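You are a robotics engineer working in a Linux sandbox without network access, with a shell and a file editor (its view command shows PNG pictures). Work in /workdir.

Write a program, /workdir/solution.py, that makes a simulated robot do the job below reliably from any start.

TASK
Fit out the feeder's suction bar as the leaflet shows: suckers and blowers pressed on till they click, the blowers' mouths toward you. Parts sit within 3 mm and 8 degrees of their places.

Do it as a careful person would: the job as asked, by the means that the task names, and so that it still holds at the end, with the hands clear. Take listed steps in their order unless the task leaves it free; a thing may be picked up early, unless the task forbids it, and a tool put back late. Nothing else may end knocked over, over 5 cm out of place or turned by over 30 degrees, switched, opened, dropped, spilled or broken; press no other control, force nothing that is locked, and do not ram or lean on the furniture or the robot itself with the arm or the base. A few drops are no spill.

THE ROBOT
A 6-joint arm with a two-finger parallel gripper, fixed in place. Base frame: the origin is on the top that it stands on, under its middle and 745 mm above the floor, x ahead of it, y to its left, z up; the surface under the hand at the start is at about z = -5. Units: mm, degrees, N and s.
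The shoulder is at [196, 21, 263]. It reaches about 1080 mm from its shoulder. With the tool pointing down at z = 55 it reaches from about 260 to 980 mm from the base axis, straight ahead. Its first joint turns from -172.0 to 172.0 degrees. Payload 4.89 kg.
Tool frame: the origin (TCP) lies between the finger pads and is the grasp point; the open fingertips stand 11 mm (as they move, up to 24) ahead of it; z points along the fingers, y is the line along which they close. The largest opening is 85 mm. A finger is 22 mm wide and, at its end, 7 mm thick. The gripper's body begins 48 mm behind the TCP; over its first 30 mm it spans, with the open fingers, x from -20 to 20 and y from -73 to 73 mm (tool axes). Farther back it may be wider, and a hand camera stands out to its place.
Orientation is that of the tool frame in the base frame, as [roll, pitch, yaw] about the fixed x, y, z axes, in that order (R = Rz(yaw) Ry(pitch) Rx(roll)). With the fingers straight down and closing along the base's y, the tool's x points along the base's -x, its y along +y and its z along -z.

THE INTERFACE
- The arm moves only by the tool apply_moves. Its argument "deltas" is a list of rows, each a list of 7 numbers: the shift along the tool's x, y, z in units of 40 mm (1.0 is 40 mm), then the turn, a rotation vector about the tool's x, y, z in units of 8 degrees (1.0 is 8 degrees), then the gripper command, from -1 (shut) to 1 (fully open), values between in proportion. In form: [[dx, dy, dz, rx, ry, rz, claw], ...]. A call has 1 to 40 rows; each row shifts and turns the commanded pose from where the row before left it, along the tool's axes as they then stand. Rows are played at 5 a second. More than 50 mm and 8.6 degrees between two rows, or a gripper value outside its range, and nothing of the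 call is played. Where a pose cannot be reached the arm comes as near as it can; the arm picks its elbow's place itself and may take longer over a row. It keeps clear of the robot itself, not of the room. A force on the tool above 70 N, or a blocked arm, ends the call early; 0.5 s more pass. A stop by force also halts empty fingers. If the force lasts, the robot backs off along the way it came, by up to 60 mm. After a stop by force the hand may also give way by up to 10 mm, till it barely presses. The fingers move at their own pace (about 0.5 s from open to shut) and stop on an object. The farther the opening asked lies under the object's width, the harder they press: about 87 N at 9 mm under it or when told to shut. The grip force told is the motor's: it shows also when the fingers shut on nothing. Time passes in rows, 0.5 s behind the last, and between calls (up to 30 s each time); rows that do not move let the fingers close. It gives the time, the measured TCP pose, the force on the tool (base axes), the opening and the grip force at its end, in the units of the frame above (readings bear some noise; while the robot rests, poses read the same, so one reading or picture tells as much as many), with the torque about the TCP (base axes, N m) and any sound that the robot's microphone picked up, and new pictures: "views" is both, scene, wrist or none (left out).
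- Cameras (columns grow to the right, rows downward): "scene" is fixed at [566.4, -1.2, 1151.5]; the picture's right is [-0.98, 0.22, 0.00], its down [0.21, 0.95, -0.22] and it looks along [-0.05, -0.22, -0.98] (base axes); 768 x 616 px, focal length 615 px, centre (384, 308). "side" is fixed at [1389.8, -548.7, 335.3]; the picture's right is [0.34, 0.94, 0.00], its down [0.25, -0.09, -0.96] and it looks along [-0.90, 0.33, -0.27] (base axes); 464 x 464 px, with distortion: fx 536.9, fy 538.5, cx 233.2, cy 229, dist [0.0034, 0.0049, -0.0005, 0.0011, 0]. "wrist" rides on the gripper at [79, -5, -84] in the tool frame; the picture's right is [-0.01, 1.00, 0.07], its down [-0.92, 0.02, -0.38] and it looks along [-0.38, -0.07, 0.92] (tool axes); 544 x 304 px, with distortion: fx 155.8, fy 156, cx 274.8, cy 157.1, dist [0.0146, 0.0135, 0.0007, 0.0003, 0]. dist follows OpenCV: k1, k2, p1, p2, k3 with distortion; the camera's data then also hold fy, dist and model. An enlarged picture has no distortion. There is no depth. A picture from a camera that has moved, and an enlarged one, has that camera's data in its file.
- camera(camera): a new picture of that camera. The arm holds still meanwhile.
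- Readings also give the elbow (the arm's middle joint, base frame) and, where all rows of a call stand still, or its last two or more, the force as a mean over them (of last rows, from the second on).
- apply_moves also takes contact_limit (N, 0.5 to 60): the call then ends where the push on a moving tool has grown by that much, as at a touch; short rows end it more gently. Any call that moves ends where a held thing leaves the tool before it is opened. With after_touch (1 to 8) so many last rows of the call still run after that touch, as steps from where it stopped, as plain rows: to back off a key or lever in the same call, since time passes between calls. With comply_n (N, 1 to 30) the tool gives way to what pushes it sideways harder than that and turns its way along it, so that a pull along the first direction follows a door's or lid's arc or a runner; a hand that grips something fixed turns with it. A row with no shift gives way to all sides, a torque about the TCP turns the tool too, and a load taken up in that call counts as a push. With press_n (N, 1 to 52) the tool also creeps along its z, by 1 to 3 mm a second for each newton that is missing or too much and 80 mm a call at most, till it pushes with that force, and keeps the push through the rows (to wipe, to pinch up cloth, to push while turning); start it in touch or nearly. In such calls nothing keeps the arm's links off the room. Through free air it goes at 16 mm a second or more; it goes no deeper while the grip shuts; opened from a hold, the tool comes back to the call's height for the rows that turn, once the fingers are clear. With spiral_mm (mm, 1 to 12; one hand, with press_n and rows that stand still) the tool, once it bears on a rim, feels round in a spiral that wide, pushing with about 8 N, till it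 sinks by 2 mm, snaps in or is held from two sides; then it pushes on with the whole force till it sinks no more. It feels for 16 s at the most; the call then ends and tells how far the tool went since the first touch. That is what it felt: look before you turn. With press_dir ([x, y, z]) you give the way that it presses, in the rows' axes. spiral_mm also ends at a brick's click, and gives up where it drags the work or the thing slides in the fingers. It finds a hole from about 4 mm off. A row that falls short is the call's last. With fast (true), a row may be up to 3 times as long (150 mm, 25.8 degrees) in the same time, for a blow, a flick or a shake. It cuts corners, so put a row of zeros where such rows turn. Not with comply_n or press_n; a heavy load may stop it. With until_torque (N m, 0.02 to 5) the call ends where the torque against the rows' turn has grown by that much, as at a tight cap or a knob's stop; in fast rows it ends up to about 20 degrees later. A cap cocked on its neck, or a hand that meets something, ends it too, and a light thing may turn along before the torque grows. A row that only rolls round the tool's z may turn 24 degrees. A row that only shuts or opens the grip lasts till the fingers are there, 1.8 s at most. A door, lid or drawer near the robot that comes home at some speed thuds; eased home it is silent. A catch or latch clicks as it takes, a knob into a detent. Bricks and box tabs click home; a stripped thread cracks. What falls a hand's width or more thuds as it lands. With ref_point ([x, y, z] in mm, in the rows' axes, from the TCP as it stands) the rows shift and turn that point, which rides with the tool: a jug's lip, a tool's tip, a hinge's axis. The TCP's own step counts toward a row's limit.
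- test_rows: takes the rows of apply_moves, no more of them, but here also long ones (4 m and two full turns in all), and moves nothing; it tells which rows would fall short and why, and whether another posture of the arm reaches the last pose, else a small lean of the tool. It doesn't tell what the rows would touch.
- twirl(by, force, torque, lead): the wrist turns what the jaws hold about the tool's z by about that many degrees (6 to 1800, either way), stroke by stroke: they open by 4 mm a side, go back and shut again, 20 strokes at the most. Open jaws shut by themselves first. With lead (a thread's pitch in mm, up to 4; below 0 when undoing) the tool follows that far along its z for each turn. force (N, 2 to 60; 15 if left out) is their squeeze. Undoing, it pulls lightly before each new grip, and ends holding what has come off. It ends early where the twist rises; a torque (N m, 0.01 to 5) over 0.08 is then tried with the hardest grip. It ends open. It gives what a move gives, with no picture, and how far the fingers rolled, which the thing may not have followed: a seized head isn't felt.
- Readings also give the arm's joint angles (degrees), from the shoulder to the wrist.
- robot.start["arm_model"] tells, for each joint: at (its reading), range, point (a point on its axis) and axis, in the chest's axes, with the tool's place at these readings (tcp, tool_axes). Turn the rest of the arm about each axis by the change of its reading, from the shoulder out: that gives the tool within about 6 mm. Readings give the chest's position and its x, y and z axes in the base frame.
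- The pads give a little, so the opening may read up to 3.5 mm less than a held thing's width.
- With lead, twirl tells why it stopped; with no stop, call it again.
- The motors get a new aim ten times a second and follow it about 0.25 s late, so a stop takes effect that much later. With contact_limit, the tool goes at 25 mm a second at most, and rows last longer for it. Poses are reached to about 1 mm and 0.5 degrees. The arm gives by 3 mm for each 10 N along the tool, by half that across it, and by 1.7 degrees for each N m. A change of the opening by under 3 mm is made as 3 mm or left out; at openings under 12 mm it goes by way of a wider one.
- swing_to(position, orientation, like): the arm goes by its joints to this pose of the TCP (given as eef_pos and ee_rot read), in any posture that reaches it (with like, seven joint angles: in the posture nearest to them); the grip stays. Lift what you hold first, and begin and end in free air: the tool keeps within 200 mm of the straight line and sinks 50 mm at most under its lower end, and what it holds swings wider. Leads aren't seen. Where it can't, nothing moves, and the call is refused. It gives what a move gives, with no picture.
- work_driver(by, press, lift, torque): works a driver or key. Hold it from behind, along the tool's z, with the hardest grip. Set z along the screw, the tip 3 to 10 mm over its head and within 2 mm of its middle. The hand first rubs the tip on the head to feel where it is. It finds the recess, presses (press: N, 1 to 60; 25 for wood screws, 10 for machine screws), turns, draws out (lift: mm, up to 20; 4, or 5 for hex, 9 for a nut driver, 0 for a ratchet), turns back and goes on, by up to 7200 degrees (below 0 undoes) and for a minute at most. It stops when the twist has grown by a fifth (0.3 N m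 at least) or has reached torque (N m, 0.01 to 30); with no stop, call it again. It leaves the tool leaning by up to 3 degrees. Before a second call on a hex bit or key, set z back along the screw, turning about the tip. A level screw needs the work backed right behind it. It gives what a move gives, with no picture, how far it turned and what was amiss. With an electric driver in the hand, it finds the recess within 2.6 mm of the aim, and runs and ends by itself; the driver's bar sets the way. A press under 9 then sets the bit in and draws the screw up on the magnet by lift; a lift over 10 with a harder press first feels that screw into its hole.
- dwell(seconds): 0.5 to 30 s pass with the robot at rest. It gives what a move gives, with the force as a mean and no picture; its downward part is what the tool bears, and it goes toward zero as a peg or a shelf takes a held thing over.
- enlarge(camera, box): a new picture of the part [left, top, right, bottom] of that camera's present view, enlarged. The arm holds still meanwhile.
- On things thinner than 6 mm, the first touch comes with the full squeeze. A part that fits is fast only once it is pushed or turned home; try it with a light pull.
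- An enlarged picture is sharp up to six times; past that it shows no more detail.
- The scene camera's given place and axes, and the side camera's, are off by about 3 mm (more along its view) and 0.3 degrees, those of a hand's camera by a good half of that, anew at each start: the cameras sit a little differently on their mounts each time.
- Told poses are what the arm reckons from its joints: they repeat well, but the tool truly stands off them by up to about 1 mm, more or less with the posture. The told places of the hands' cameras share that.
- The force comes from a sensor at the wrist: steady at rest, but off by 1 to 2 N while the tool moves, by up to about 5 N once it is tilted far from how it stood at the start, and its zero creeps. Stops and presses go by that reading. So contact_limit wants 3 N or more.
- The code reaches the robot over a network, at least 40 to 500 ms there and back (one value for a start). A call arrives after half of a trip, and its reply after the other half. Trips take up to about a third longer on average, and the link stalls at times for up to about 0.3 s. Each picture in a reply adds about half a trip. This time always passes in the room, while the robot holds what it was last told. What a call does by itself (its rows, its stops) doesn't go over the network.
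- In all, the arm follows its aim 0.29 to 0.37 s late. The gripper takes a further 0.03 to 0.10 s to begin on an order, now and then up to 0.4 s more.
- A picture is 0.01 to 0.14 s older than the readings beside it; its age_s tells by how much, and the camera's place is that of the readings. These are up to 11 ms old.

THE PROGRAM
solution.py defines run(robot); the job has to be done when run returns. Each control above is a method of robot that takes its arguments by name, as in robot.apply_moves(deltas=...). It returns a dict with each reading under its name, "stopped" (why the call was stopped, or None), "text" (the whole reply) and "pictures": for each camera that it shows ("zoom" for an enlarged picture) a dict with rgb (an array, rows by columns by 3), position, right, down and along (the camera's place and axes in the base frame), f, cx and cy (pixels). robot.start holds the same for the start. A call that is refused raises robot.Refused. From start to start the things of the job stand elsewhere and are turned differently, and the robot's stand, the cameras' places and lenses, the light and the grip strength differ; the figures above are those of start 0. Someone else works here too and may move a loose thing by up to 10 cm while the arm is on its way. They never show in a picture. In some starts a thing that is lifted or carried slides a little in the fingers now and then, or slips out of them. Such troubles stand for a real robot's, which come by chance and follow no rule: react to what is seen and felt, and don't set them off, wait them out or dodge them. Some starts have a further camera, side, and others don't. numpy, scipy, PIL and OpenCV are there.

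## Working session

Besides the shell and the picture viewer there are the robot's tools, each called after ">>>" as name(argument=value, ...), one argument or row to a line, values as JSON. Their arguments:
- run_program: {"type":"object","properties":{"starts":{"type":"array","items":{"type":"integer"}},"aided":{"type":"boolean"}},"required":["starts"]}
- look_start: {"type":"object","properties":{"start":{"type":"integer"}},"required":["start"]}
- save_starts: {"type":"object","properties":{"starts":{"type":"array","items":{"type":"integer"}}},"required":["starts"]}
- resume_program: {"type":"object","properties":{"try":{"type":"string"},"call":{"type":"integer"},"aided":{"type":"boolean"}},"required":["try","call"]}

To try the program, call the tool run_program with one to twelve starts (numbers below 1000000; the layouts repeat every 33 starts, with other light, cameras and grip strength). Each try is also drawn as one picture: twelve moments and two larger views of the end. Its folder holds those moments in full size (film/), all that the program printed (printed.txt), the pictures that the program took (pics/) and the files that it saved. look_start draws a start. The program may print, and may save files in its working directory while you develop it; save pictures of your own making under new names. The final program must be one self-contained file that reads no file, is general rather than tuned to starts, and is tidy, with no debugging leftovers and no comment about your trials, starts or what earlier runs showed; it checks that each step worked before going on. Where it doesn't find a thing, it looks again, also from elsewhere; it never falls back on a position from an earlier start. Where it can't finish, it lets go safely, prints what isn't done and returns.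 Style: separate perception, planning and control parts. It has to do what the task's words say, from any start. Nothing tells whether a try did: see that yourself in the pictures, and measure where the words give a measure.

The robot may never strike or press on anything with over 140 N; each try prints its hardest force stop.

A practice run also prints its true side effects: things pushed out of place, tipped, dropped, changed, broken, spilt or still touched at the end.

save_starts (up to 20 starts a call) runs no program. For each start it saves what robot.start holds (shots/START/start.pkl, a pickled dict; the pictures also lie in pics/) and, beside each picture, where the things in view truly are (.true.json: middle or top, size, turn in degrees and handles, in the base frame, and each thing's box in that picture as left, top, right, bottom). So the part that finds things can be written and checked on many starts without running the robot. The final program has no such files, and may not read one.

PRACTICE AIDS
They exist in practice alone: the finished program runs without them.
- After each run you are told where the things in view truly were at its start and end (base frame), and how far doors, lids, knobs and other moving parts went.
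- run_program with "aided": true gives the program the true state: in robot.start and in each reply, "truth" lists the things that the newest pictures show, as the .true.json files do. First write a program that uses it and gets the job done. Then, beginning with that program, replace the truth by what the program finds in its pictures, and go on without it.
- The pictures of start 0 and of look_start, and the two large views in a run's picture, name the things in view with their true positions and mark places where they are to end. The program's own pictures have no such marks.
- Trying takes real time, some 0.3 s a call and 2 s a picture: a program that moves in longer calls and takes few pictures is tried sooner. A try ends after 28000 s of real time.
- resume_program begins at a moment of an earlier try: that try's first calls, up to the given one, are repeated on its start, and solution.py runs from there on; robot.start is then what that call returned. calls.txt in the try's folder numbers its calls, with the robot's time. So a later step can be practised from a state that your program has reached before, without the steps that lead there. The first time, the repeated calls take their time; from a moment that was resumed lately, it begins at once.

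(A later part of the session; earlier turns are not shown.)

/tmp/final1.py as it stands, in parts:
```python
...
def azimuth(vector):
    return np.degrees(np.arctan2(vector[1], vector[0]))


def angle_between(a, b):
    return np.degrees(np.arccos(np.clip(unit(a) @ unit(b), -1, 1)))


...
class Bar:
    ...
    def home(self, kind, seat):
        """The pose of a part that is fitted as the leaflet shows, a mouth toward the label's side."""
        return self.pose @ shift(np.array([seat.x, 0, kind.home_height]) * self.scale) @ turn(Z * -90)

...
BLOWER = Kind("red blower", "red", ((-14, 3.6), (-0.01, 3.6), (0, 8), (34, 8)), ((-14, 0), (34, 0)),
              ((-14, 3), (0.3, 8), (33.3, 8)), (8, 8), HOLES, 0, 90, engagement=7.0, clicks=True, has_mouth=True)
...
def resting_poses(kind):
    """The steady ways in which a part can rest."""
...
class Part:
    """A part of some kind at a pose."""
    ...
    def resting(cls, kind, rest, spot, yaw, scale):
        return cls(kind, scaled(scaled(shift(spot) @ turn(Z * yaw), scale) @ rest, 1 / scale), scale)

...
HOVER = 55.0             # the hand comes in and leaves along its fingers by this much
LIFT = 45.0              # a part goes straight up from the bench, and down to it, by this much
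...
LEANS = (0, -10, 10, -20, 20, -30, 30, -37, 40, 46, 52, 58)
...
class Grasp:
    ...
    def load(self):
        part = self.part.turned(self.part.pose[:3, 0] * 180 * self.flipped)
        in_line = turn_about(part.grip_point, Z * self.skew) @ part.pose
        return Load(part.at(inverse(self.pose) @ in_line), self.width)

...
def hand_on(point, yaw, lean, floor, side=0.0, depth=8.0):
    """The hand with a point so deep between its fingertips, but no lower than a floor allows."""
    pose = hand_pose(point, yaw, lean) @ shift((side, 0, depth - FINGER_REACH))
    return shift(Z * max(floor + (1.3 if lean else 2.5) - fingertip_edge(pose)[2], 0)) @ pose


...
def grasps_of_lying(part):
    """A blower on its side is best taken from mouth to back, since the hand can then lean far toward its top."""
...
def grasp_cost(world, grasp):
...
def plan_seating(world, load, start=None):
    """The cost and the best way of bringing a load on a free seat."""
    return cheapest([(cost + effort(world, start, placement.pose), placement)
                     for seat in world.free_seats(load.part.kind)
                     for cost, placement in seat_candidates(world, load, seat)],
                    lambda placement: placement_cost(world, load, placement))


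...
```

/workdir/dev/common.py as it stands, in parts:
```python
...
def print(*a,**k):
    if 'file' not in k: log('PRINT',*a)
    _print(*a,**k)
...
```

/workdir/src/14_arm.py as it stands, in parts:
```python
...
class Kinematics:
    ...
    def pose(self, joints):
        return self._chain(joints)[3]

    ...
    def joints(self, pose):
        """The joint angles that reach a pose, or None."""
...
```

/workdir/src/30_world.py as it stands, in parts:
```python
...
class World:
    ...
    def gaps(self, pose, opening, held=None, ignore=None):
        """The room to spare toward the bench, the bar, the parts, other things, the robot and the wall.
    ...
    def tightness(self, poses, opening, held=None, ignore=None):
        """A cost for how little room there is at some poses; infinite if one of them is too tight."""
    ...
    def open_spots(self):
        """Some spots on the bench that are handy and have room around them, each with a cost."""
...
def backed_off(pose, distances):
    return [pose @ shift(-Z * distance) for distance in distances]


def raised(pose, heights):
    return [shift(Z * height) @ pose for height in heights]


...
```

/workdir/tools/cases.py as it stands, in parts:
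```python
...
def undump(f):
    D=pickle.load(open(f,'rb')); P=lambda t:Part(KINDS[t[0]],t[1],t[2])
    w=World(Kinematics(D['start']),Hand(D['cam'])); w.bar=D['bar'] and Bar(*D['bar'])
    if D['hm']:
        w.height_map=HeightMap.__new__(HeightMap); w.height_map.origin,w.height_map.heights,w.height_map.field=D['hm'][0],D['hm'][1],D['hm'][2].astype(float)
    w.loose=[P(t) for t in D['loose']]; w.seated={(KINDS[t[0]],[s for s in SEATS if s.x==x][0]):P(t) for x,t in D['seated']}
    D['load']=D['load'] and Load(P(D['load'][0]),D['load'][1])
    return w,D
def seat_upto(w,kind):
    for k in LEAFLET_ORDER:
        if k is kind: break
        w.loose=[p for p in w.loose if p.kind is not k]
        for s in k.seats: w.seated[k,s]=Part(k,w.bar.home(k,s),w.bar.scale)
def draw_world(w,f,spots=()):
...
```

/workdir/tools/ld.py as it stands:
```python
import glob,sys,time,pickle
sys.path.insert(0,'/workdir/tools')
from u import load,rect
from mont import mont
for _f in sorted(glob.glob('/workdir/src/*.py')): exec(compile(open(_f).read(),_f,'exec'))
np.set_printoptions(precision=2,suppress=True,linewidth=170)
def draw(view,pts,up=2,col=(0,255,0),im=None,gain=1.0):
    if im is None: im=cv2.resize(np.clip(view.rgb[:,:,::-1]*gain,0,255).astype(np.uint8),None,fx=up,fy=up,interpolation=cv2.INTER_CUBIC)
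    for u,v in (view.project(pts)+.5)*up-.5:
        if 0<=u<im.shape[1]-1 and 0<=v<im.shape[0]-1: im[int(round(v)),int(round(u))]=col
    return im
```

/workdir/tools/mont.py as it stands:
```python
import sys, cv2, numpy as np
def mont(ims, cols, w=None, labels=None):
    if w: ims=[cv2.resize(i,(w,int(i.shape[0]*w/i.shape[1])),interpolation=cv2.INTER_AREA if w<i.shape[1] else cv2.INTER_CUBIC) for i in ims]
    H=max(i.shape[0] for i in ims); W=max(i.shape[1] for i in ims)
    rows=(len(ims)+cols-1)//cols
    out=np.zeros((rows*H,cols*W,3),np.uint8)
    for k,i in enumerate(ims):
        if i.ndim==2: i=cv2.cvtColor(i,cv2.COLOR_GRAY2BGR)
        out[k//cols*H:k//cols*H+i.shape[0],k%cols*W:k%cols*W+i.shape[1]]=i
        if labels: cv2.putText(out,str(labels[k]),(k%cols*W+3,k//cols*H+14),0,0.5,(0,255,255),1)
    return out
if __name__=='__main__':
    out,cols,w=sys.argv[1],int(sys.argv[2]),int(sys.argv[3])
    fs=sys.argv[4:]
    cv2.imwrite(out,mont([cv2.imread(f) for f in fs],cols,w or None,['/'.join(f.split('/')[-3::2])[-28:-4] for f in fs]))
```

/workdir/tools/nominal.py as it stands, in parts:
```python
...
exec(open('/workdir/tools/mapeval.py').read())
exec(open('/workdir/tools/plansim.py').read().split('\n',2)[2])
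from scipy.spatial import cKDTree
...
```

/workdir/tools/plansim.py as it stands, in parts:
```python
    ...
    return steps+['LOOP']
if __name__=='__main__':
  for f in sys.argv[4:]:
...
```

View /tmp/m.png

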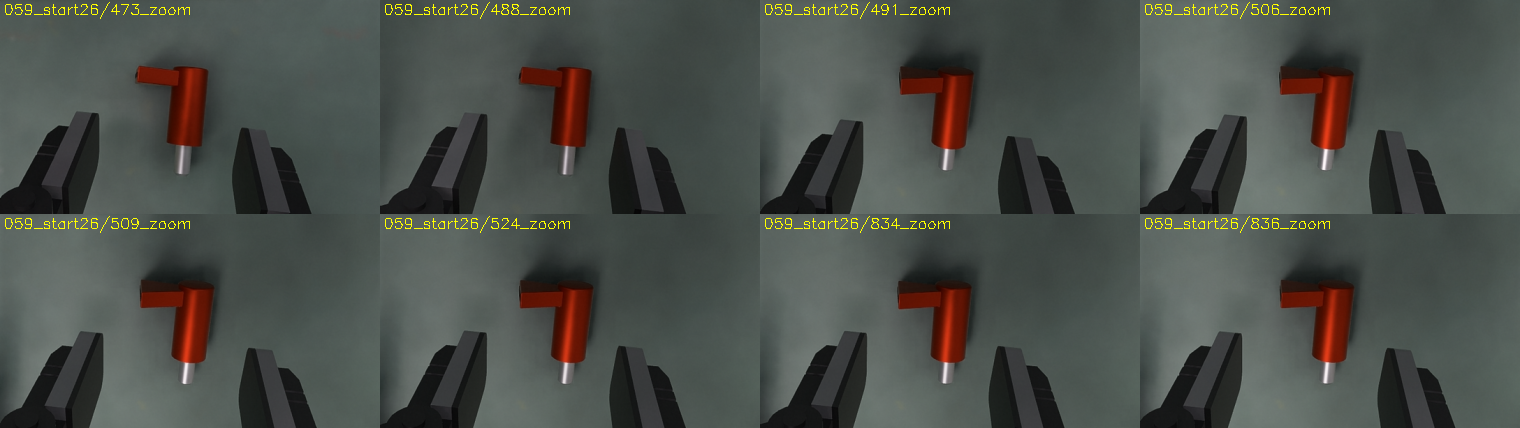

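```bash
cd /workdir && cat > /tmp/r26.py <<'E'
import sys; sys.argv=['x','0','0','red']
exec(open('tools/plansim.py').read().split("if __name__")[0])
np.set_printoptions(precision=1,suppress=True)
for d in ('060','061'):
    w,D=undump('runs/%s_start26/dump1.pkl'%d)
    kind=BLOWER; seat_upto(w,kind); w.loose=[]
    s=min(kind.seats,key=lambda s:np.linalg.norm(w.bar.home(kind,s)[:2,3]-(625,152))); w.seated[kind,s]=Part(kind,w.bar.home(kind,s),w.bar.scale)
    R=resting_poses(kind)
    for ri,r in enumerate(R):
        p=Part.resting(kind,r,np.r_[363,313,w.bar.bench_level],180,w.bar.scale)
        if abs(p.tilt-90)>5: continue
        w.loose=[p]
        retake = hand_on(p.top, azimuth(-p.axis), LEANS[-1], w.bar.bench_level)
        print(d,ri,'mouth',p.pose[:3,0],'rough',[w.gaps(q,40,ignore=p) for q in backed_off(retake, (0, HOVER + 25)) + raised(retake, [LIFT])])
        for c,g in grasps_of_lying(p):
            if angle_between(g.pose[:3,2],-Z)>45:
                g=replace(g,opening=g.opening+12)
                print('  ',c,'w',g.width,'z',g.pose[:3,2],'cost',grasp_cost(w,g),'seat',plan_seating(w,g.load)[0],np.min([w.gaps(q,g.opening,ignore=p) for q in backed_off(g.pose,(0,12,30,55))],0), w.kinematics.joints(g.pose))
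E
export OMP_NUM_THREADS=1; timeout 550 python3 /tmp/r26.py; cat src/14_arm.py
```

```text
060 0 mouth [-0.  -1.   0.1] rough [array([  1.1,  14. ,  14. , -16.6,   1.1,  14. ]), array([ 14. ,  14. ,  14. , -21.5,   2.6,  14. ]), array([ 14. ,  14. ,  14. , -24.3,   6.6,  14. ])]
   9.200000000000001 w 32.846078797459015 z [-0.7  0.  -0.7] cost 0.0 seat inf [ 1.6 14.  14.  35.  20.  14. ] [ 19.2  38.5 109.8 103.9  76.3  13.6]
   10.4 w 32.846078797459015 z [-0.8  0.  -0.6] cost 0.0 seat inf [ 1.5 14.  14.  35.  20.  14. ] [ 18.6  41.8 105.7  97.   75.5  11.7]
   11.600000000000001 w 32.846078797459015 z [-0.8  0.  -0.5] cost 0.0 seat inf [ 1.3 14.  14.  35.  20.  14. ] [ 18.1  45.3 101.6  90.2  74.8   9.8]
   9.200000000000001 w 32.846078797459015 z [ 0.7 -0.  -0.7] cost inf seat 92.69372282512994 [  1.6  14.   14.  -16.4   5.2  14. ] [  47.6   56.2  145.5  236.7  122.1 -142.8]
   10.4 w 32.846078797459015 z [ 0.8 -0.  -0.6] cost inf seat 42.191584794120416 [  1.5  14.   14.  -16.6  -6.8  14. ] [  50.2   61.9  143.4  244.6  127.3 -143.5]
   11.600000000000001 w 32.846078797459015 z [ 0.8 -0.  -0.5] cost inf seat 27.305920685073445 [  1.3  14.   14.  -16.4 -14.2  14. ] [  52.7   67.3  140.5  252.   132.4 -145.2]
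   29.200000000000003 w 15.925371538161945 z [-0.7  0.  -0.7] cost 1.023771129952307 seat inf [ 0.5 14.  14.  27.1 20.  14. ] [ 19.3  40.2 105.9 101.7  76.3  13.7]
   30.4 w 15.925371538161945 z [-0.8  0.  -0.6] cost 1.2058043164034464 seat inf [ 0.5 14.  14.  26.7 20.  14. ] [ 18.7  43.5 101.7  94.7  75.4  11.8]
   31.6 w 15.925371538161945 z [-0.8  0.  -0.5] cost 1.2859258781887073 seat inf [ 0.5 14.  14.  26.5 20.  14. ] [18.2 47.  97.5 87.8 74.6  9.9]
   29.200000000000003 w 15.925371538161945 z [ 0.7 -0.  -0.7] cost inf seat inf [  0.5  14.   14.  -20.9  19.8  14. ] [  45.8   55.1  143.2  234.2  121.1 -144.4]
   30.4 w 15.925371538161945 z [ 0.8 -0.  -0.6] cost inf seat inf [  0.5  14.   14.  -21.9   7.1  14. ] [  48.3   60.7  141.3  242.4  126.  -145.4]
   31.6 w 15.925371538161945 z [ 0.8 -0.  -0.5] cost inf seat 108.5328915878921 [  0.5  14.   14.  -21.9  -2.6  14. ] [  50.5   66.1  138.5  250.2  130.9 -147.2]
060 1 mouth [0.  1.  0.1] rough [array([  1.1,  14. ,  14. , -16.6,   1.1,  14. ]), array([ 14. ,  14. ,  14. , -21.5,   2.6,  14. ]), array([ 14. ,  14. ,  14. , -24.3,   6.6,  14. ])]
   9.200000000000001 w 32.846078797459015 z [-0.7  0.  -0.7] cost 2.7102951288468593 seat inf [ 1.6 14.  14.  24.2 20.  14. ] [ 20.8  39.2 108.2 103.3  75.2  14.8]
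   10.4 w 32.846078797459015 z [-0.8  0.  -0.6] cost 5.486730517513248 seat inf [ 1.5 14.  14.  21.3 20.  14. ] [ 20.2  42.5 104.1  96.4  74.2  12.8]
   11.600000000000001 w 32.846078797459015 z [-0.8  0.  -0.5] cost 4.543047539508046 seat inf [ 1.3 14.  14.  22.2 20.  14. ] [ 19.7  46.  100.   89.5  73.4  10.7]
   9.200000000000001 w 32.846078797459015 z [ 0.7 -0.  -0.7] cost inf seat 97.42374490583313 [  1.6  14.   14.  -25.7  20.   14. ] [  49.7   54.5  143.5  231.9  123.3 -140.7]
   10.4 w 32.846078797459015 z [ 0.8 -0.  -0.6] cost inf seat 64.04582779316056 [  1.5  14.   14.  -25.8   8.9  14. ] [  52.3   60.1  141.5  239.7  128.6 -141.5]
   11.600000000000001 w 32.846078797459015 z [ 0.8 -0.  -0.5] cost inf seat 54.0475153757797 [  1.3  14.   14.  -25.9   2.6  14. ] [  54.7   65.4  138.8  247.   133.8 -143.2]
   29.200000000000003 w 15.925371538161945 z [-0.7  0.  -0.7] cost 1.023771129952307 seat inf [ 0.5 14.  14.  27.1 20.  14. ] [ 19.3  40.2 105.9 101.7  76.3  13.7]
   30.4 w 15.925371538161945 z [-0.8  0.  -0.6] cost 1.2058043164034464 seat inf [ 0.5 14.  14.  26.7 20.  14. ] [ 18.7  43.5 101.7  94.7  75.4  11.8]
   31.6 w 15.925371538161945 z [-0.8  0.  -0.5] cost 1.2859258781887073 seat inf [ 0.5 14.  14.  26.5 20.  14. ] [18.2 47.  97.5 87.8 74.6  9.9]
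   29.200000000000003 w 15.925371538161945 z [ 0.7 -0.  -0.7] cost inf seat inf [  0.5  14.   14.  -20.9  19.8  14. ] [  45.8   55.1  143.2  234.2  121.1 -144.4]
   30.4 w 15.925371538161945 z [ 0.8 -0.  -0.6] cost inf seat inf [  0.5  14.   14.  -21.9   7.1  14. ] [  48.3   60.7  141.3  242.4  126.  -145.4]
   31.6 w 15.925371538161945 z [ 0.8 -0.  -0.5] cost inf seat 108.5328915878921 [  0.5  14.   14.  -21.9  -2.6  14. ] [  50.5   66.1  138.5  250.2  130.9 -147.2]
061 0 mouth [-0.  -1.   0.1] rough [array([  1.1,  14. ,  14. , -16.7,   1.1,  14. ]), array([ 14. ,  14. ,  14. , -20.6,   2.6,  14. ]), array([ 14. ,  14. ,  14. , -23.7,   6.6,  14. ])]
   9.200000000000001 w 32.82945037948322 z [-0.7  0.  -0.7] cost 0.0 seat inf [ 1.6 14.  14.  35.  20.  14. ] [ 19.2  38.5 109.8 103.9  76.3  13.6]
   10.4 w 32.82945037948322 z [-0.8  0.  -0.6] cost 0.0 seat inf [ 1.5 14.  14.  35.  20.  14. ] [ 18.6  41.8 105.7  97.   75.5  11.7]
   11.600000000000001 w 32.82945037948322 z [-0.8  0.  -0.5] cost 0.0 seat inf [ 1.3 14.  14.  35.  20.  14. ] [ 18.1  45.3 101.6  90.2  74.8   9.8]
   9.200000000000001 w 32.82945037948322 z [ 0.7 -0.  -0.7] cost inf seat 92.6710230108504 [  1.6  14.   14.  -16.9   5.2  14. ] [  47.6   56.2  145.5  236.6  122.1 -142.8]
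   10.4 w 32.82945037948322 z [ 0.8 -0.  -0.6] cost inf seat 42.17150562185606 [  1.5  14.   14.  -17.2  -6.8  14. ] [  50.2   61.9  143.4  244.6  127.3 -143.5]
   11.600000000000001 w 32.82945037948322 z [ 0.8 -0.  -0.5] cost inf seat 27.294690212265262 [  1.3  14.   14.  -16.6 -14.2  14. ] [  52.7   67.3  140.5  252.   132.4 -145.2]
   29.200000000000003 w 15.917309274900957 z [-0.7  0.  -0.7] cost 0.48511873263136207 seat inf [ 0.5 14.  14.  28.9 20.  14. ] [ 19.3  40.2 105.9 101.7  76.3  13.7]
   30.4 w 15.917309274900957 z [-0.8  0.  -0.6] cost 0.7729707989697624 seat inf [ 0.5 14.  14.  27.8 20.  14. ] [ 18.7  43.5 101.7  94.7  75.4  11.8]
   31.6 w 15.917309274900957 z [-0.8  0.  -0.5] cost 0.6836988476746781 seat inf [ 0.5 14.  14.  28.1 20.  14. ] [18.2 47.  97.5 87.8 74.6  9.9]
   29.200000000000003 w 15.917309274900957 z [ 0.7 -0.  -0.7] cost inf seat inf [  0.5  14.   14.  -21.9  19.9  14. ] [  45.8   55.1  143.2  234.2  121.1 -144.4]
   30.4 w 15.917309274900957 z [ 0.8 -0.  -0.6] cost inf seat inf [  0.5  14.   14.  -21.8   7.1  14. ] [  48.3   60.7  141.3  242.4  126.  -145.4]
   31.6 w 15.917309274900957 z [ 0.8 -0.  -0.5] cost inf seat 108.51193874722257 [  0.5  14.   14.  -22.   -2.6  14. ] [  50.5   66.1  138.6  250.2  130.9 -147.2]
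061 1 mouth [0.  1.  0.1] rough [array([  1.1,  14. ,  14. , -16.7,   1.1,  14. ]), array([ 14. ,  14. ,  14. , -20.6,   2.6,  14. ]), array([ 14. ,  14. ,  14. , -23.7,   6.6,  14. ])]
   9.200000000000001 w 32.82945037948322 z [-0.7  0.  -0.7] cost 2.7143254736324383 seat inf [ 1.6 14.  14.  24.1 20.  14. ] [ 20.8  39.2 108.2 103.3  75.2  14.8]
   10.4 w 32.82945037948322 z [-0.8  0.  -0.6] cost 2.762295913587599 seat inf [ 1.5 14.  14.  24.1 20.  14. ] [ 20.2  42.5 104.1  96.4  74.2  12.8]
   11.600000000000001 w 32.82945037948322 z [-0.8  0.  -0.5] cost 3.0956186703454525 seat inf [ 1.3 14.  14.  23.7 20.  14. ] [ 19.7  46.  100.   89.5  73.4  10.7]
   9.200000000000001 w 32.82945037948322 z [ 0.7 -0.  -0.7] cost inf seat 97.77035091626688 [  1.6  14.   14.  -25.6  20.   14. ] [  49.7   54.5  143.5  231.8  123.3 -140.7]
   10.4 w 32.82945037948322 z [ 0.8 -0.  -0.6] cost inf seat 64.04352419066916 [  1.5  14.   14.  -26.6   8.9  14. ] [  52.3   60.1  141.5  239.7  128.6 -141.5]
   11.600000000000001 w 32.82945037948322 z [ 0.8 -0.  -0.5] cost inf seat 54.045273408117 [  1.3  14.   14.  -26.    2.6  14. ] [  54.7   65.4  138.8  247.   133.8 -143.2]
   29.200000000000003 w 15.917309274900957 z [-0.7  0.  -0.7] cost 0.48511873263136207 seat inf [ 0.5 14.  14.  28.9 20.  14. ] [ 19.3  40.2 105.9 101.7  76.3  13.7]
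   30.4 w 15.917309274900957 z [-0.8  0.  -0.6] cost 0.7729707989697624 seat inf [ 0.5 14.  14.  27.8 20.  14. ] [ 18.7  43.5 101.7  94.7  75.4  11.8]
   31.6 w 15.917309274900957 z [-0.8  0.  -0.5] cost 0.6836988476746781 seat inf [ 0.5 14.  14.  28.1 20.  14. ] [18.2 47.  97.5 87.8 74.6  9.9]
   29.200000000000003 w 15.917309274900957 z [ 0.7 -0.  -0.7] cost inf seat inf [  0.5  14.   14.  -21.9  19.9  14. ] [  45.8   55.1  143.2  234.2  121.1 -144.4]
   30.4 w 15.917309274900957 z [ 0.8 -0.  -0.6] cost inf seat inf [  0.5  14.   14.  -21.8   7.1  14. ] [  48.3   60.7  141.3  242.4  126.  -145.4]
   31.6 w 15.917309274900957 z [ 0.8 -0.  -0.5] cost inf seat 108.51193874722257 [  0.5  14.   14.  -22.   -2.6  14. ] [  50.5   66.1  138.6  250.2  130.9 -147.2]
FULL_OPENING, FINGER_HALF_WIDTH, FINGER_REACH = 85.0, 11.0, 24.0
STAND_PLATE = Box(np.eye(4), (-122, -222, 55), (154, 130, 102))
STAND = (STAND_PLATE, Box(np.eye(4), (-122, -122, -20), (122, 122, 55)),
         Capsule((-80, -170, 100), (-80, -170, 1200), 40), Capsule((60, 0, 150), (60, 0, 280), 75))


@lru_cache
def finger_boxes(opening):
    """The pads, their backings and the linkage behind them, in tool axes."""
    inner = opening / 2
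    tip = np.interp(opening, (30, 50, 70, FULL_OPENING), (FINGER_REACH, 21.7, 17, 11))
    spans = [(FINGER_HALF_WIDTH, inner, inner + 7, tip, tip - 38), (8, inner, inner + 13, tip - 3, tip - 38),
             (19.5, inner, inner + 15, tip - 37, tip - 78), (14, inner, inner + 31, tip - 42, tip - 60),
             (14, inner, inner + 42, tip - 60, tip - 78), (20, 0, 61 + 0.3 * inner, tip - 76, -100)]
    return [Box(np.eye(4), (-x, side * y0, z0), (x, side * y1, z1))
            for x, y0, y1, z0, z1 in spans for side in (1, -1)]


class Hand:
    """The gripper's shape, with the camera on one side and a housing on the other."""

    def __init__(self, camera_pose):
        self.camera_pose = camera_pose
        self.eye = camera_pose[:3, 3]
        camera = self.eye - 16 * camera_pose[:3, 2]
        housing = Box(np.eye(4), (-57, -18, -73), (-20, 18, -120)).surface(12)
        self._rigid = np.vstack([np.c_[housing, np.zeros(len(housing))], [[*camera, 24]],
                                 Capsule(camera, (35, 0, -125), 12).balls(),
                                 Capsule((0, 0, -120), (0, 0, -200), 43).balls()])
        self._balls = {}

    def balls(self, opening):
        """Rows of centre and radius that cover the hand, in tool axes."""
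        opening = round(opening)
        if opening not in self._balls:
            skin = np.vstack([box.surface(5 if k < 4 else 11) for k, box in enumerate(finger_boxes(opening))])
            self._balls[opening] = np.vstack([np.c_[skin, np.zeros(len(skin))], self._rigid])
        return self._balls[opening]

    @staticmethod
    def blockers(pose, opening):
        return [Box(pose @ box.pose, -box.half - 1, box.half + 1) for box in finger_boxes(round(opening))]


class Kinematics:
    """The six-joint arm, elbow up, with its lengths taken from the robot's own arm model."""
    MOVING = [0, 1, 3, 4, 5, 6]

    def __init__(self, start):
        model = start["arm_model"]
        point, across = np.array(model["point"], float), np.array(model["axis"][1])
        self.root = point[0] + start["chest position"]
        self.upper, self.fore = (np.linalg.norm(np.cross(point[k + 1] - point[k], across)) for k in (2, 3))
        self.shoulder_side, self.fore_side, self.wrist_side = ((point[k] - point[0]) @ across for k in (1, 4, 5))
        to_tool, tool_axis = model["tcp"] - point[5], np.array(model["axis"][6])
        self.hand = to_tool @ tool_axis
        self.wrist = np.linalg.norm(np.cross(to_tool, tool_axis))
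        self.limits = np.array(model["range"], float)[self.MOVING] + [4, -4]
        self.limits[2] = 14, 153     # keep away from the stretched and the folded elbow
        self.limits[4] = 22, 158     # and from the stretched wrist

    def _chain(self, joints):
        """The arm plane's normal, elbow and forearm's end in that plane, and the tool's pose."""
        swing, shoulder, elbow, nod, sway, roll = joints
        plane = shift(self.root) @ turn(Z * swing)
        at_elbow = plane @ turn(Y * shoulder) @ shift(Z * self.upper)
        at_wrist = at_elbow @ turn(Y * elbow) @ shift(Z * self.fore)
        tool = (at_wrist @ turn(Y * -nod) @ shift((self.wrist, self.wrist_side, 0)) @ turn(X * (90 - sway))
                @ turn(Y * 180) @ turn(Z * roll) @ shift(Z * self.hand))
        return plane[:3, 1], at_elbow[:3, 3], at_wrist[:3, 3], tool

    def pose(self, joints):
        return self._chain(joints)[3]

    def links(self, joints):
        """Shoulder, upper arm, forearm, elbow and the three wrist housings."""
        side, elbow, wrist, tool = self._chain(joints)
        corner, head = wrist + side * self.wrist_side, apply(tool, -Z * self.hand)
        return [Capsule(self.root, self.root + side * (self.shoulder_side + 20), 66),
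                Capsule(self.root + side * self.shoulder_side, elbow + side * self.shoulder_side, 58),
                Capsule(elbow + side * self.fore_side, wrist + side * self.fore_side, 48),
                Capsule(elbow, elbow + side * (self.shoulder_side + 12), 66),
                Capsule(wrist - side * 25, corner, 46),
                Capsule(corner + unit(corner - head) * 30, head, 46),
                Capsule(head - tool[:3, 2] * 30, head + tool[:3, 2] * 40, 46)]

    def joints(self, pose):
        """The joint angles that reach a pose, or None."""
        x_axis, z_axis = pose[:3, 0], pose[:3, 2]
        head = pose[:3, 3] - z_axis * self.hand - self.root
        radius = np.hypot(*head[:2])
        if radius < self.wrist_side + 40:
            return None
        swing = np.arctan2(head[1], head[0]) - np.arcsin(self.wrist_side / radius)
        out, side = np.array([np.cos(swing), np.sin(swing), 0]), np.array([-np.sin(swing), np.cos(swing), 0])
        pitch = np.arctan2(-z_axis @ out, -z_axis[2])
        link = out * np.cos(pitch) - Z * np.sin(pitch)
        wrist = head - link * self.wrist
        u, v = wrist @ out, wrist[2]
        bend = (u * u + v * v - self.upper ** 2 - self.fore ** 2) / (2 * self.upper * self.fore)
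        if abs(bend) > 1:
            return None
        elbow = np.arccos(bend)
        shoulder = np.arctan2(u, v) - np.arctan2(self.fore * np.sin(elbow), self.upper + self.fore * bend)
        joints = np.degrees([swing, shoulder, elbow, shoulder + elbow - pitch,
                             np.arccos(np.clip(z_axis @ side, -1, 1)),
                             np.arctan2(pose[:3, 1] @ link, -x_axis @ link)])
        return joints if np.all((joints > self.limits[:, 0]) & (joints < self.limits[:, 1])) else None

    def within_reach(self, position, nearest, farthest):
        """The position moved straight toward or away from the first joint into a range of distances."""
        out = (position - self.root) * (1, 1, 0)
        return position - out + unit(out) * np.clip(np.linalg.norm(out), nearest, farthest)
```

```bash
cd /workdir && for k in 387 402 405 407 423 426 473 488 491 506 509; do python3 -c "
import json,sys,numpy as np
d=json.load(open('runs/059_start26/pics/${k}_zoom.json')); p=np.array(d['position']); a=np.array(d['along']); print($k, np.round(p), np.round(a,2), 'down',np.round(d['down'],2),'aim',np.round(p+a*(6-p[2])/a[2]), d['cx'],d['cy'])"; done; grep -n "def hand_pose" -A8 src/00_head.py; cat src/24_bench.py; grep -n "class Cameras" -A50 src/*.py | cut -d- -f3- | cut -c1-150; cat dev/common.py | head -70
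```

```text
387 [630. 116. 110.] [-0.64 -0.56 -0.53] down [-0.29 -0.45  0.84] aim [503.   6.   6.] 244.0 179.9
402 [707.  37. 174.] [-0.4  -0.3  -0.87] down [ 0.7   0.52 -0.5 ] aim [630. -21.   6.] 250.6 180.7
405 [598. 101. 154.] [ 0.1  -0.62 -0.78] down [ 0.3  -0.73  0.61] aim [617. -15.   6.] 234.9 138.9
407 [628. 106. 154.] [-0.09 -0.61 -0.79] down [ 0.07 -0.79  0.61] aim [612.  -9.   6.] 225.4 134.9
423 [480. 366. 155.] [ 0.5  -0.36 -0.79] down [ 0.73 -0.32  0.61] aim [574. 298.   6.] 232.4 138.5
426 [673. 272. 171.] [-0.48  0.14 -0.87] down [ 0.82 -0.27 -0.5 ] aim [582. 299.   6.] 227.3 183.0
473 [245. 204. 187.] [ 0.   -0.08 -1.  ] down [ 0.86  0.51 -0.04] aim [245. 190.   6.] 201.6 122.1
488 [363. 305. 189.] [-0.03 -0.07 -1.  ] down [ 0.99  0.1  -0.04] aim [358. 292.   6.] 204.7 123.8
491 [304. 303. 180.] [ 0.31 -0.06 -0.95] down [0.95 0.1  0.3 ] aim [360. 293.   6.] 208.3 133.4
506 [303. 305. 180.] [ 0.31 -0.07 -0.95] down [0.95 0.09 0.3 ] aim [359. 292.   6.] 204.5 126.9
509 [304. 306. 180.] [ 0.31 -0.07 -0.95] down [0.95 0.09 0.3 ] aim [360. 293.   6.] 208.8 130.1
77:def hand_pose(position, yaw, lean=0.0):
78-    """Fingers down, the camera's side toward yaw; a lean above zero lifts the camera's side."""
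79-    return shift(position) @ turn(Z * yaw) @ turn(X * 180) @ turn(Y * lean)
80-
81-
82-def line_of_poses(start, end, step, angle_step=8.0):
83-    """Poses from start (left out) to end, along a straight line and about one axis."""
84-    way, twist = end[:3, 3] - start[:3, 3], rotation_between(start, end)
85-    count = int(np.ceil(max(np.linalg.norm(way) / step, np.linalg.norm(twist) / angle_step, 1)))
def disc(radius):
    return cv2.getStructuringElement(cv2.MORPH_ELLIPSE, (2 * int(radius) + 1,) * 2)


def silhouette(view, point_sets):
    """Mask of the pixels that the hulls of some point sets cover."""
    mask = np.zeros(view.rgb.shape[:2], np.uint8)
    for points in point_sets:
        cv2.fillConvexPoly(mask, cv2.convexHull(np.round(view.project(points)).astype(np.int32)), 1)
    return mask


def pixels_round_bar(view, bar):
    """Rows and columns of pixels most of which show the bench."""
    nearby = apply(bar.pose, lattice((X, 380, 20), (Y, 160, 20)) - Z * BAR_HEIGHT)
    return tuple(np.round(view.project(nearby[view.shows(nearby)])).astype(int).T[::-1])


def bench_tint(views, bar):
    return np.median(np.vstack([copy(view).tint[pixels_round_bar(view, bar)] for view in views]), 0)


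def bare_bench(view, bar):
    """Mask of the bench: the even stretch of one colour that lies round the bar."""
    seeds = pixels_round_bar(view, bar)
    if len(seeds[0]) < 40:
        return np.zeros(view.rgb.shape[:2], bool)
    brightness = np.log(cv2.GaussianBlur(view.rgb.astype(np.float32), (0, 0), 1.5) + 5).mean(2)
    unlikeness = np.linalg.norm(view.tint - np.median(view.tint[seeds], 0), axis=2)
    unlike = np.uint8(unlikeness > np.clip(4 * np.median(unlikeness[seeds]), 0.04, 0.065))
    alike = ((unlikeness < 0.11) & (cv2.medianBlur(unlike, 7) == 0)
             & (np.abs(brightness - np.median(brightness[seeds])) < 0.7))
    even = cv2.blur(view.slope ** 2, (3, 3)) < max(2.2 * np.median(view.slope[seeds]), 0.012) ** 2
    labels, count = ndimage.label(cv2.morphologyEx((alike & even).astype(np.uint8), cv2.MORPH_OPEN, disc(2)))
    wanted = np.bincount(labels[seeds], minlength=count + 1) > 0.06 * len(seeds[0])
    return cv2.morphologyEx((wanted[labels] & (labels > 0)).astype(np.uint8), cv2.MORPH_CLOSE, disc(3)) > 0


def face_leaflet(views, bar):
    """The bar turned so that +y is the side on which the leaflet covers the bench."""
    def cover(trial, view, bare):
        spots = apply(trial.pose, lattice((X, 180, 20), (Y, 60, 20)) + (0, 290, -BAR_HEIGHT))
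        return np.sum((0.7 - sample(np.float32(bare), view.project(spots))) * view.shows(spots, STAND))

    masks = [bare_bench(copy(view), bar) for view in views]
    return max(bar, Bar(bar.pose @ turn(Z * 180), bar.scale),
               key=lambda trial: sum(cover(trial, view, bare) for view, bare in zip(views, masks) if bare.any()))


class HeightMap:
    """Where the other things on the bench may stand. A ray that ends on bare bench is free."""
    CELL, REACH, TALLEST, OVERHANG = 10.0, 950.0, 330.0, 50.0

    def __init__(self, views, bar, parts, root):
        run = np.arange(-self.REACH, self.REACH + 1, self.CELL)
        cells = np.dstack([*np.meshgrid(run, run, indexing="ij"), np.zeros((len(run), len(run)))])
        cells += (*bar.centre[:2], bar.bench_level + self.CELL / 2)
        self.origin = cells[0, 0]
        levels = np.arange(0, self.TALLEST, self.CELL)
        known = [box.corners() for box in bar.boxes] + [part.points for part in parts]
        free, surely_free = np.any([self._carve(copy(view), bar, known, cells, levels) for view in views], 0)
        heights = np.where(free.any(2), free.argmax(2) * self.CELL, self.TALLEST)
        by_shoulder = np.linalg.norm((cells - root)[..., :2], axis=2) < 250
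        on_stand = STAND_PLATE.distance(cells * (1, 1, 0) + Z * STAND_PLATE.pose[2, 3]) < 25
        possible = ~surely_free & (levels < np.select([on_stand, by_shoulder], [0, root[2] - 90], np.inf)[..., None])
        # Things may overhang their feet, wherever no camera has seen that they do not.
        solid = possible & (levels < heights[..., None])
        for step in range(round(self.OVERHANG / self.CELL)):
            solid = ndimage.binary_dilation(solid, ndimage.generate_binary_structure(2, 1 + step % 2)[..., None],
                                            mask=possible & (levels > 30 * (step + 2)))
        self.heights = (solid * (levels + self.CELL)).max(2)  #DEV
        solid = np.pad(solid, ((0, 0), (0, 0), (0, 12)))
        outside, inside = (np.float32(ndimage.distance_transform_edt(space)) for space in (~solid, solid))
        self.field = np.where(solid, 0.5 - inside, outside - 0.5) * self.CELL

    @staticmethod
    def _carve(view, bar, known, cells, levels):
        """Which cells one view shows to be free at each level, and which surely so.

        A ray toward the bar or a part counts only low down, since something may hide them.
        """
        bare = cv2.morphologyEx(np.uint8(bare_bench(view, bar)), cv2.MORPH_CLOSE, disc(5))
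        narrow, wide = cv2.erode(bare, disc(1)), cv2.dilate(bare, disc(2))
        explained = cv2.dilate(silhouette(view, known), disc(5)) & cv2.dilate(wide, disc(16))
        masks = np.dstack([narrow, wide, cv2.morphologyEx(wide | explained, cv2.MORPH_CLOSE, disc(3))])
        masks[[0, -1]], masks[:, [0, -1]] = 0, 0
        seen = np.stack([sample(masks, view.project(cells + Z * level)) for level in levels], 2)
        return np.where(levels < 50, seen[..., 2], seen[..., 1]), seen[..., 0]

    def distance(self, points):
        return ndimage.map_coordinates(self.field, ((points - self.origin) / self.CELL).T, order=1, mode="nearest")


src/40_arm.py:160:class Cameras:
    """Takes pictures and applies the corrections found for the cameras' places."""

    def __init__(self, robot, arm):
        self.robot, self.arm, self.world = robot, arm, arm.world
        self.offsets = {"scene": np.zeros(3), "wrist": np.zeros(3)}
        self.bench_tints = {}

    def _view(self, camera, picture):
        blockers = Hand.blockers(self.arm.pose, self.arm.opening)
        if camera == "scene":
            blockers += self.world.kinematics.links(self.arm.joints)
            blockers.append(Capsule(apply(self.arm.pose, -Z * 120), apply(self.arm.pose, self.world.hand.eye), 50))
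        return View(picture, self.offsets[camera], blockers, self.bench_tints.get(camera))

    def _geometry(self, camera):
        """The camera as it stands now, without a new picture."""
        picture = dict(self.robot.start["pictures"][camera])
        if camera == "wrist":
            pose = self.arm.pose @ self.world.hand.camera_pose
            picture.update(zip(("right", "down", "along", "position"), pose[:3].T))
        return self._view(camera, picture)

    def look(self, camera):
        return self._view(camera, self.robot.camera(camera=camera)["pictures"][camera])

    def zoom(self, camera, point, radius):
        """An enlarged view that takes in a radius around a point, as far as the camera sees it."""
        view = self._geometry(camera)
        half = view.size * np.clip(radius * view.pixels_per_mm(point) / view.size.min(), 0.5 / 7, 0.5)
        middle = np.clip(view.project(point) + 0.5, half, view.size - half)
        reply = self.robot.enlarge(camera=camera, box=np.r_[middle - half, middle + half].tolist())
        TRUTH[:] = reply.get('truth') or []  #DEV
        return self._view(camera, reply["pictures"]["zoom"])


import pickle, time, os
np.set_printoptions(precision=1,suppress=True,linewidth=190)
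NOW=[0.0]; TRUTH=[]; _LOG=[]; _N=[0]; _CASES=[]
def log(*a):
    with open('log.txt','a') as f: print('%5.0f'%NOW[0],*a,file=f)
_print=print
def print(*a,**k):
    if 'file' not in k: log('PRINT',*a)
    _print(*a,**k)
def desc(pose,bar):
    return 'yaw %.0f lean %.0f'%(wrap(azimuth(pose[:3,1])+90-azimuth(bar.pose[:3,0])),np.degrees(np.arcsin(pose[2,0])))
def err(part):
    if not part: return ''
    c=apply(part.frame,(8,0,10)) if part.kind.has_mouth else part.middle
    ts=[t for t in TRUTH if t['name']==part.kind.name]
    if not ts: return ''
    t=min(ts,key=lambda t:np.linalg.norm(c-t['centre']))
    return 'ERR %s tilt %.0f/%s'%(c-t['centre'],part.tilt,t['tilt'])+(' yaw %.0f/%s'%(azimuth(part.pose[:3,0]),t['yaw']) if part.kind.has_mouth else '')
def note_fit(view,part,support,others):
    _N[0]+=1
    im=np.ascontiguousarray(view.rgb[:,:,::-1]).copy()
    if part:
        for u,v in np.round(view.project(apply(part.frame,shown_contour(part,view,others)[:,:3]))).astype(int): im[v,u]=(0,255,0)
    cv2.putText(im,'%d %.2f'%(_N[0],support),(5,20),0,0.7,(0,255,255),2)
    cv2.imwrite('fit%03d.jpg'%_N[0],im)
    log('      fit%03d'%_N[0],part and part.kind.colour,'sup %.2f'%support,part and (bool(has_colour(view,part,others)),round(part.tilt)))
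def encv(view):
    v={k:getattr(view,k) for k in('size','axes','eye','focal','centre','dist','bench_tint')}; v['png']=cv2.imencode('.png',view.rgb)[1]
    v['boxes']=[(b.pose,b.half) for b in view.blockers if isinstance(b,Box)]; v['caps']=[(b.start,b.end,b.radius) for b in view.blockers if isinstance(b,Capsule)]
    return v
def _record(f):
    def g(view,*a):
        def enc(x):
            if isinstance(x,Part): return ('part',x.kind.name,x.pose,x.scale)
            if isinstance(x,Bar): return ('bar',x.pose,x.scale)
            if isinstance(x,Kind): return ('kind',x.name)
            if isinstance(x,Seat): return ('seat',x.x)
            if isinstance(x,list): return [enc(y) for y in x]
            return x
        v=encv(view)
        with open('cases.pkl','ab') as h: pickle.dump((f.__name__,_N[0]+1,v,[enc(x) for x in a],list(TRUTH)),h)
        return f(view,*a)
    return g
find_resting,find_held,find_seated,bar_offset=map(_record,(find_resting,find_held,find_seated,bar_offset))
def patch(robot):
    p=robot.start.setdefault('pictures',{})
    if 'wrist' not in p or 'scene' not in p:
        for c in('scene','wrist'):
            r=robot.camera(camera=c); p[c]=r['pictures'][c]
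        if 'eef_pos' not in robot.start:
            r=robot.dwell(seconds=0.5)
            robot.start.update({k:v for k,v in r.items() if k!='pictures'})
_D=[0]
def dump(arm,**more):
    w=arm.world; _D[0]+=1
    if _D[0]>3: return
    P=lambda p:(p.kind.name,p.pose,p.scale)
    hm=w.height_map and (w.height_map.origin,w.height_map.heights,w.height_map.field.astype(np.float16))
    pickle.dump(dict(start={k:arm.robot.start[k] for k in('arm_model','chest position')},cam=w.hand.camera_pose,bar=w.bar and (w.bar.pose,w.bar.scale),hm=hm,loose=[P(p) for p in w.loose],seated=[(s.x,P(p)) for (k,s),p in w.seated.items()],pose=arm.pose,joints=arm.joints,load=arm.load and (P(arm.load.part),arm.load.width),**more),open('dump%d.pkl'%_D[0],'wb'))
def rss():
    import resource
    return resource.getrusage(resource.RUSAGE_SELF).ru_maxrss//1024, resource.getrlimit(resource.RLIMIT_AS), resource.getrlimit(resource.RLIMIT_CPU)
```

View /workdir/runs/059_start26/pics/000_scene.png

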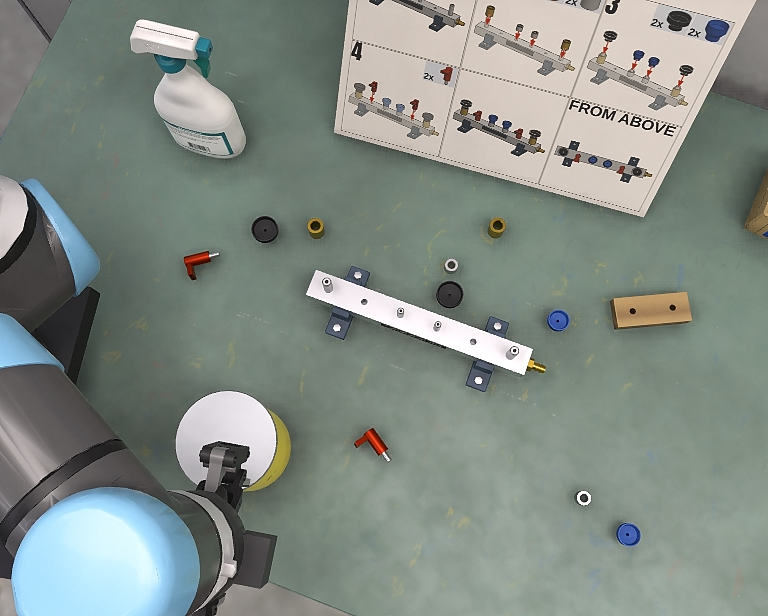

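```bash
cd /workdir && cat > /tmp/r26.py <<'E'
import sys; sys.argv=['x','0','0','red']
exec(open('tools/plansim.py').read().split("if __name__")[0])
np.set_printoptions(precision=0,suppress=True,linewidth=200)
for d in ('061',):
    w,D=undump('runs/%s_start26/dump1.pkl'%d)
    kind=BLOWER; seat_upto(w,kind); w.loose=[]
    s=min(kind.seats,key=lambda s:np.linalg.norm(w.bar.home(kind,s)[:2,3]-(625,152))); w.seated[kind,s]=Part(kind,w.bar.home(kind,s),w.bar.scale)
    R=resting_poses(kind)
    draw_world(w,'/tmp/w.png',w.open_spots())
    for c,spot in w.open_spots():
        row=[];row2=[]
        for yaw in range(0,360,30):
            p=Part.resting(kind,R[0],spot,yaw,w.bar.scale)
            retake = hand_on(p.top, azimuth(-p.axis), LEANS[-1], w.bar.bench_level)
            row.append(w.tightness(backed_off(retake, (0, HOVER + 25)) + raised(retake, [LIFT]),40))
            w.loose=[p]
            row2.append(min(grasp_cost(w,replace(g,opening=g.opening+12)) for c_,g in grasps_of_lying(p) if g.width>20 and g.pose[:3,2]@p.axis<-0.75))
            w.loose=[]
        print(round(c),spot[:2],np.array(row),'\n      real  ',np.array(row2))
E
export OMP_NUM_THREADS=1; timeout 550 python3 /tmp/r26.py
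```

```text
4 [528.  36.] [10. inf inf inf inf inf inf inf inf inf inf inf] 
      real   [ 3. inf inf inf inf inf inf inf inf inf inf inf]
6 [590. -11.] [inf  0. inf inf inf inf inf inf inf inf inf inf] 
      real   [inf inf inf inf inf inf inf inf inf inf inf inf]
7 [700.   5.] [inf inf inf inf inf inf inf inf inf inf inf inf] 
      real   [inf  0. inf inf inf inf inf inf inf inf inf inf]
7 [363. 313.] [ 3. inf inf inf inf inf inf inf inf inf inf inf] 
      real   [20. inf inf inf inf inf inf inf inf inf inf inf]
8 [544. -74.] [inf  3. inf inf inf inf inf inf inf inf inf inf] 
      real   [inf  2. inf inf inf inf inf inf inf inf inf inf]
8 [653. -58.] [inf  0. inf inf inf inf inf inf inf inf inf inf] 
      real   [inf  0. inf inf inf inf inf inf inf inf inf inf]
8 [775.  28.] [inf inf inf inf inf inf inf inf inf inf inf inf] 
      real   [inf inf inf inf inf inf inf inf inf inf inf inf]
10 [757. -76.] [inf inf inf inf inf inf inf inf inf inf inf inf] 
      real   [inf inf inf  4. 21. inf inf inf inf inf inf inf]
11 [611. 305.] [inf inf inf inf inf inf inf inf inf inf inf  1.] 
      real   [98. inf inf inf inf inf inf inf inf inf inf  0.]
15 [268. 579.] [inf inf inf inf inf inf inf inf inf inf inf inf] 
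      real   [inf inf inf inf inf inf inf inf inf inf inf inf]
16 [317. 251.] [inf inf inf inf inf inf inf inf inf inf inf inf] 
      real   [inf inf inf inf inf inf inf inf inf inf inf inf]
16 [193. 557.] [inf inf inf inf inf inf inf inf inf inf inf inf] 
      real   [inf inf inf inf inf inf inf inf inf inf inf inf]
```

View /tmp/w.png

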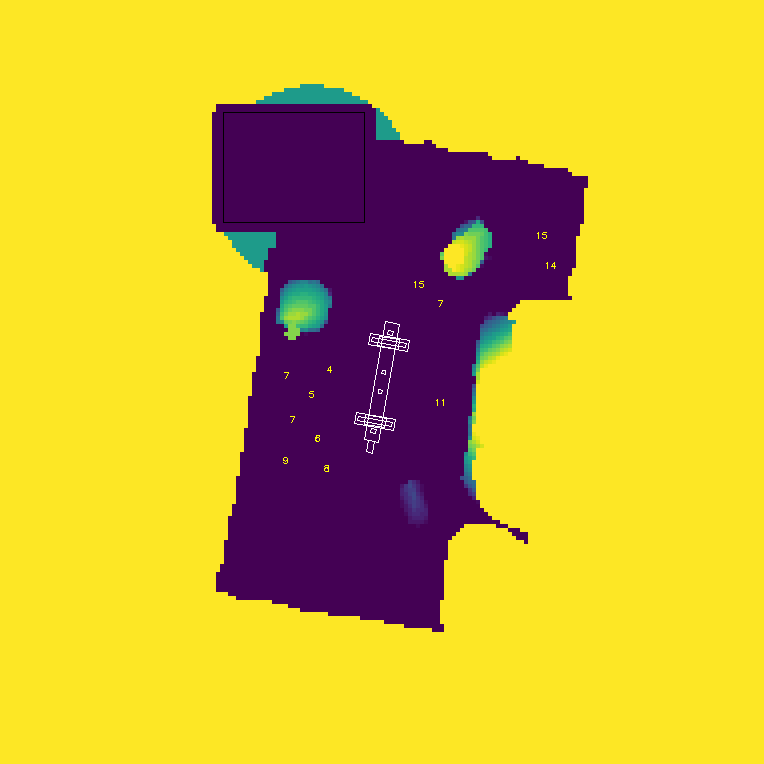

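```bash
cd /workdir && for r in 059 061; do echo $r; ls runs/${r}_start26/pics/*_wrist.json | head -9 | while read f; do python3 -c "
import json,sys,numpy as np
d=json.load(open('$f')); print('$f'[-14:], np.round(d['position']), np.round(d['along'],2))"; done; done; python3 tools/mont.py /tmp/m.png 3 520 $(ls runs/059_start26/pics/*_scene.png | sed -n '3,8p')
```

```text
059
000_wrist.json [ 347. -102.  459.] [ 0.47 -0.07 -0.88]
004_wrist.json [ 347. -102.  488.] [ 0.47 -0.07 -0.88]
007_wrist.json [ 347. -102.  487.] [ 0.47 -0.07 -0.88]
010_wrist.json [732. 144. 487.] [ 0.45 -0.15 -0.88]
013_wrist.json [599. 420. 488.] [-0.15 -0.45 -0.88]
017_wrist.json [379. 210. 487.] [-0.46  0.16 -0.88]
020_wrist.json [512. -67. 488.] [ 0.15  0.45 -0.88]
055_wrist.json [539.  97. 216.] [ 0.15  0.45 -0.88]
061
000_wrist.json [ 347. -102.  459.] [ 0.47 -0.07 -0.88]
004_wrist.json [ 347. -102.  488.] [ 0.47 -0.07 -0.88]
007_wrist.json [ 347. -102.  487.] [ 0.47 -0.07 -0.88]
010_wrist.json [733. 143. 487.] [ 0.44 -0.15 -0.88]
013_wrist.json [599. 420. 488.] [-0.15 -0.44 -0.88]
017_wrist.json [378. 212. 488.] [-0.46  0.15 -0.88]
020_wrist.json [510. -68. 488.] [ 0.15  0.45 -0.88]
055_wrist.json [538.  96. 216.] [ 0.15  0.45 -0.88]
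109_wrist.json [551. 284. 168.] [-0.74  0.07 -0.67]
```

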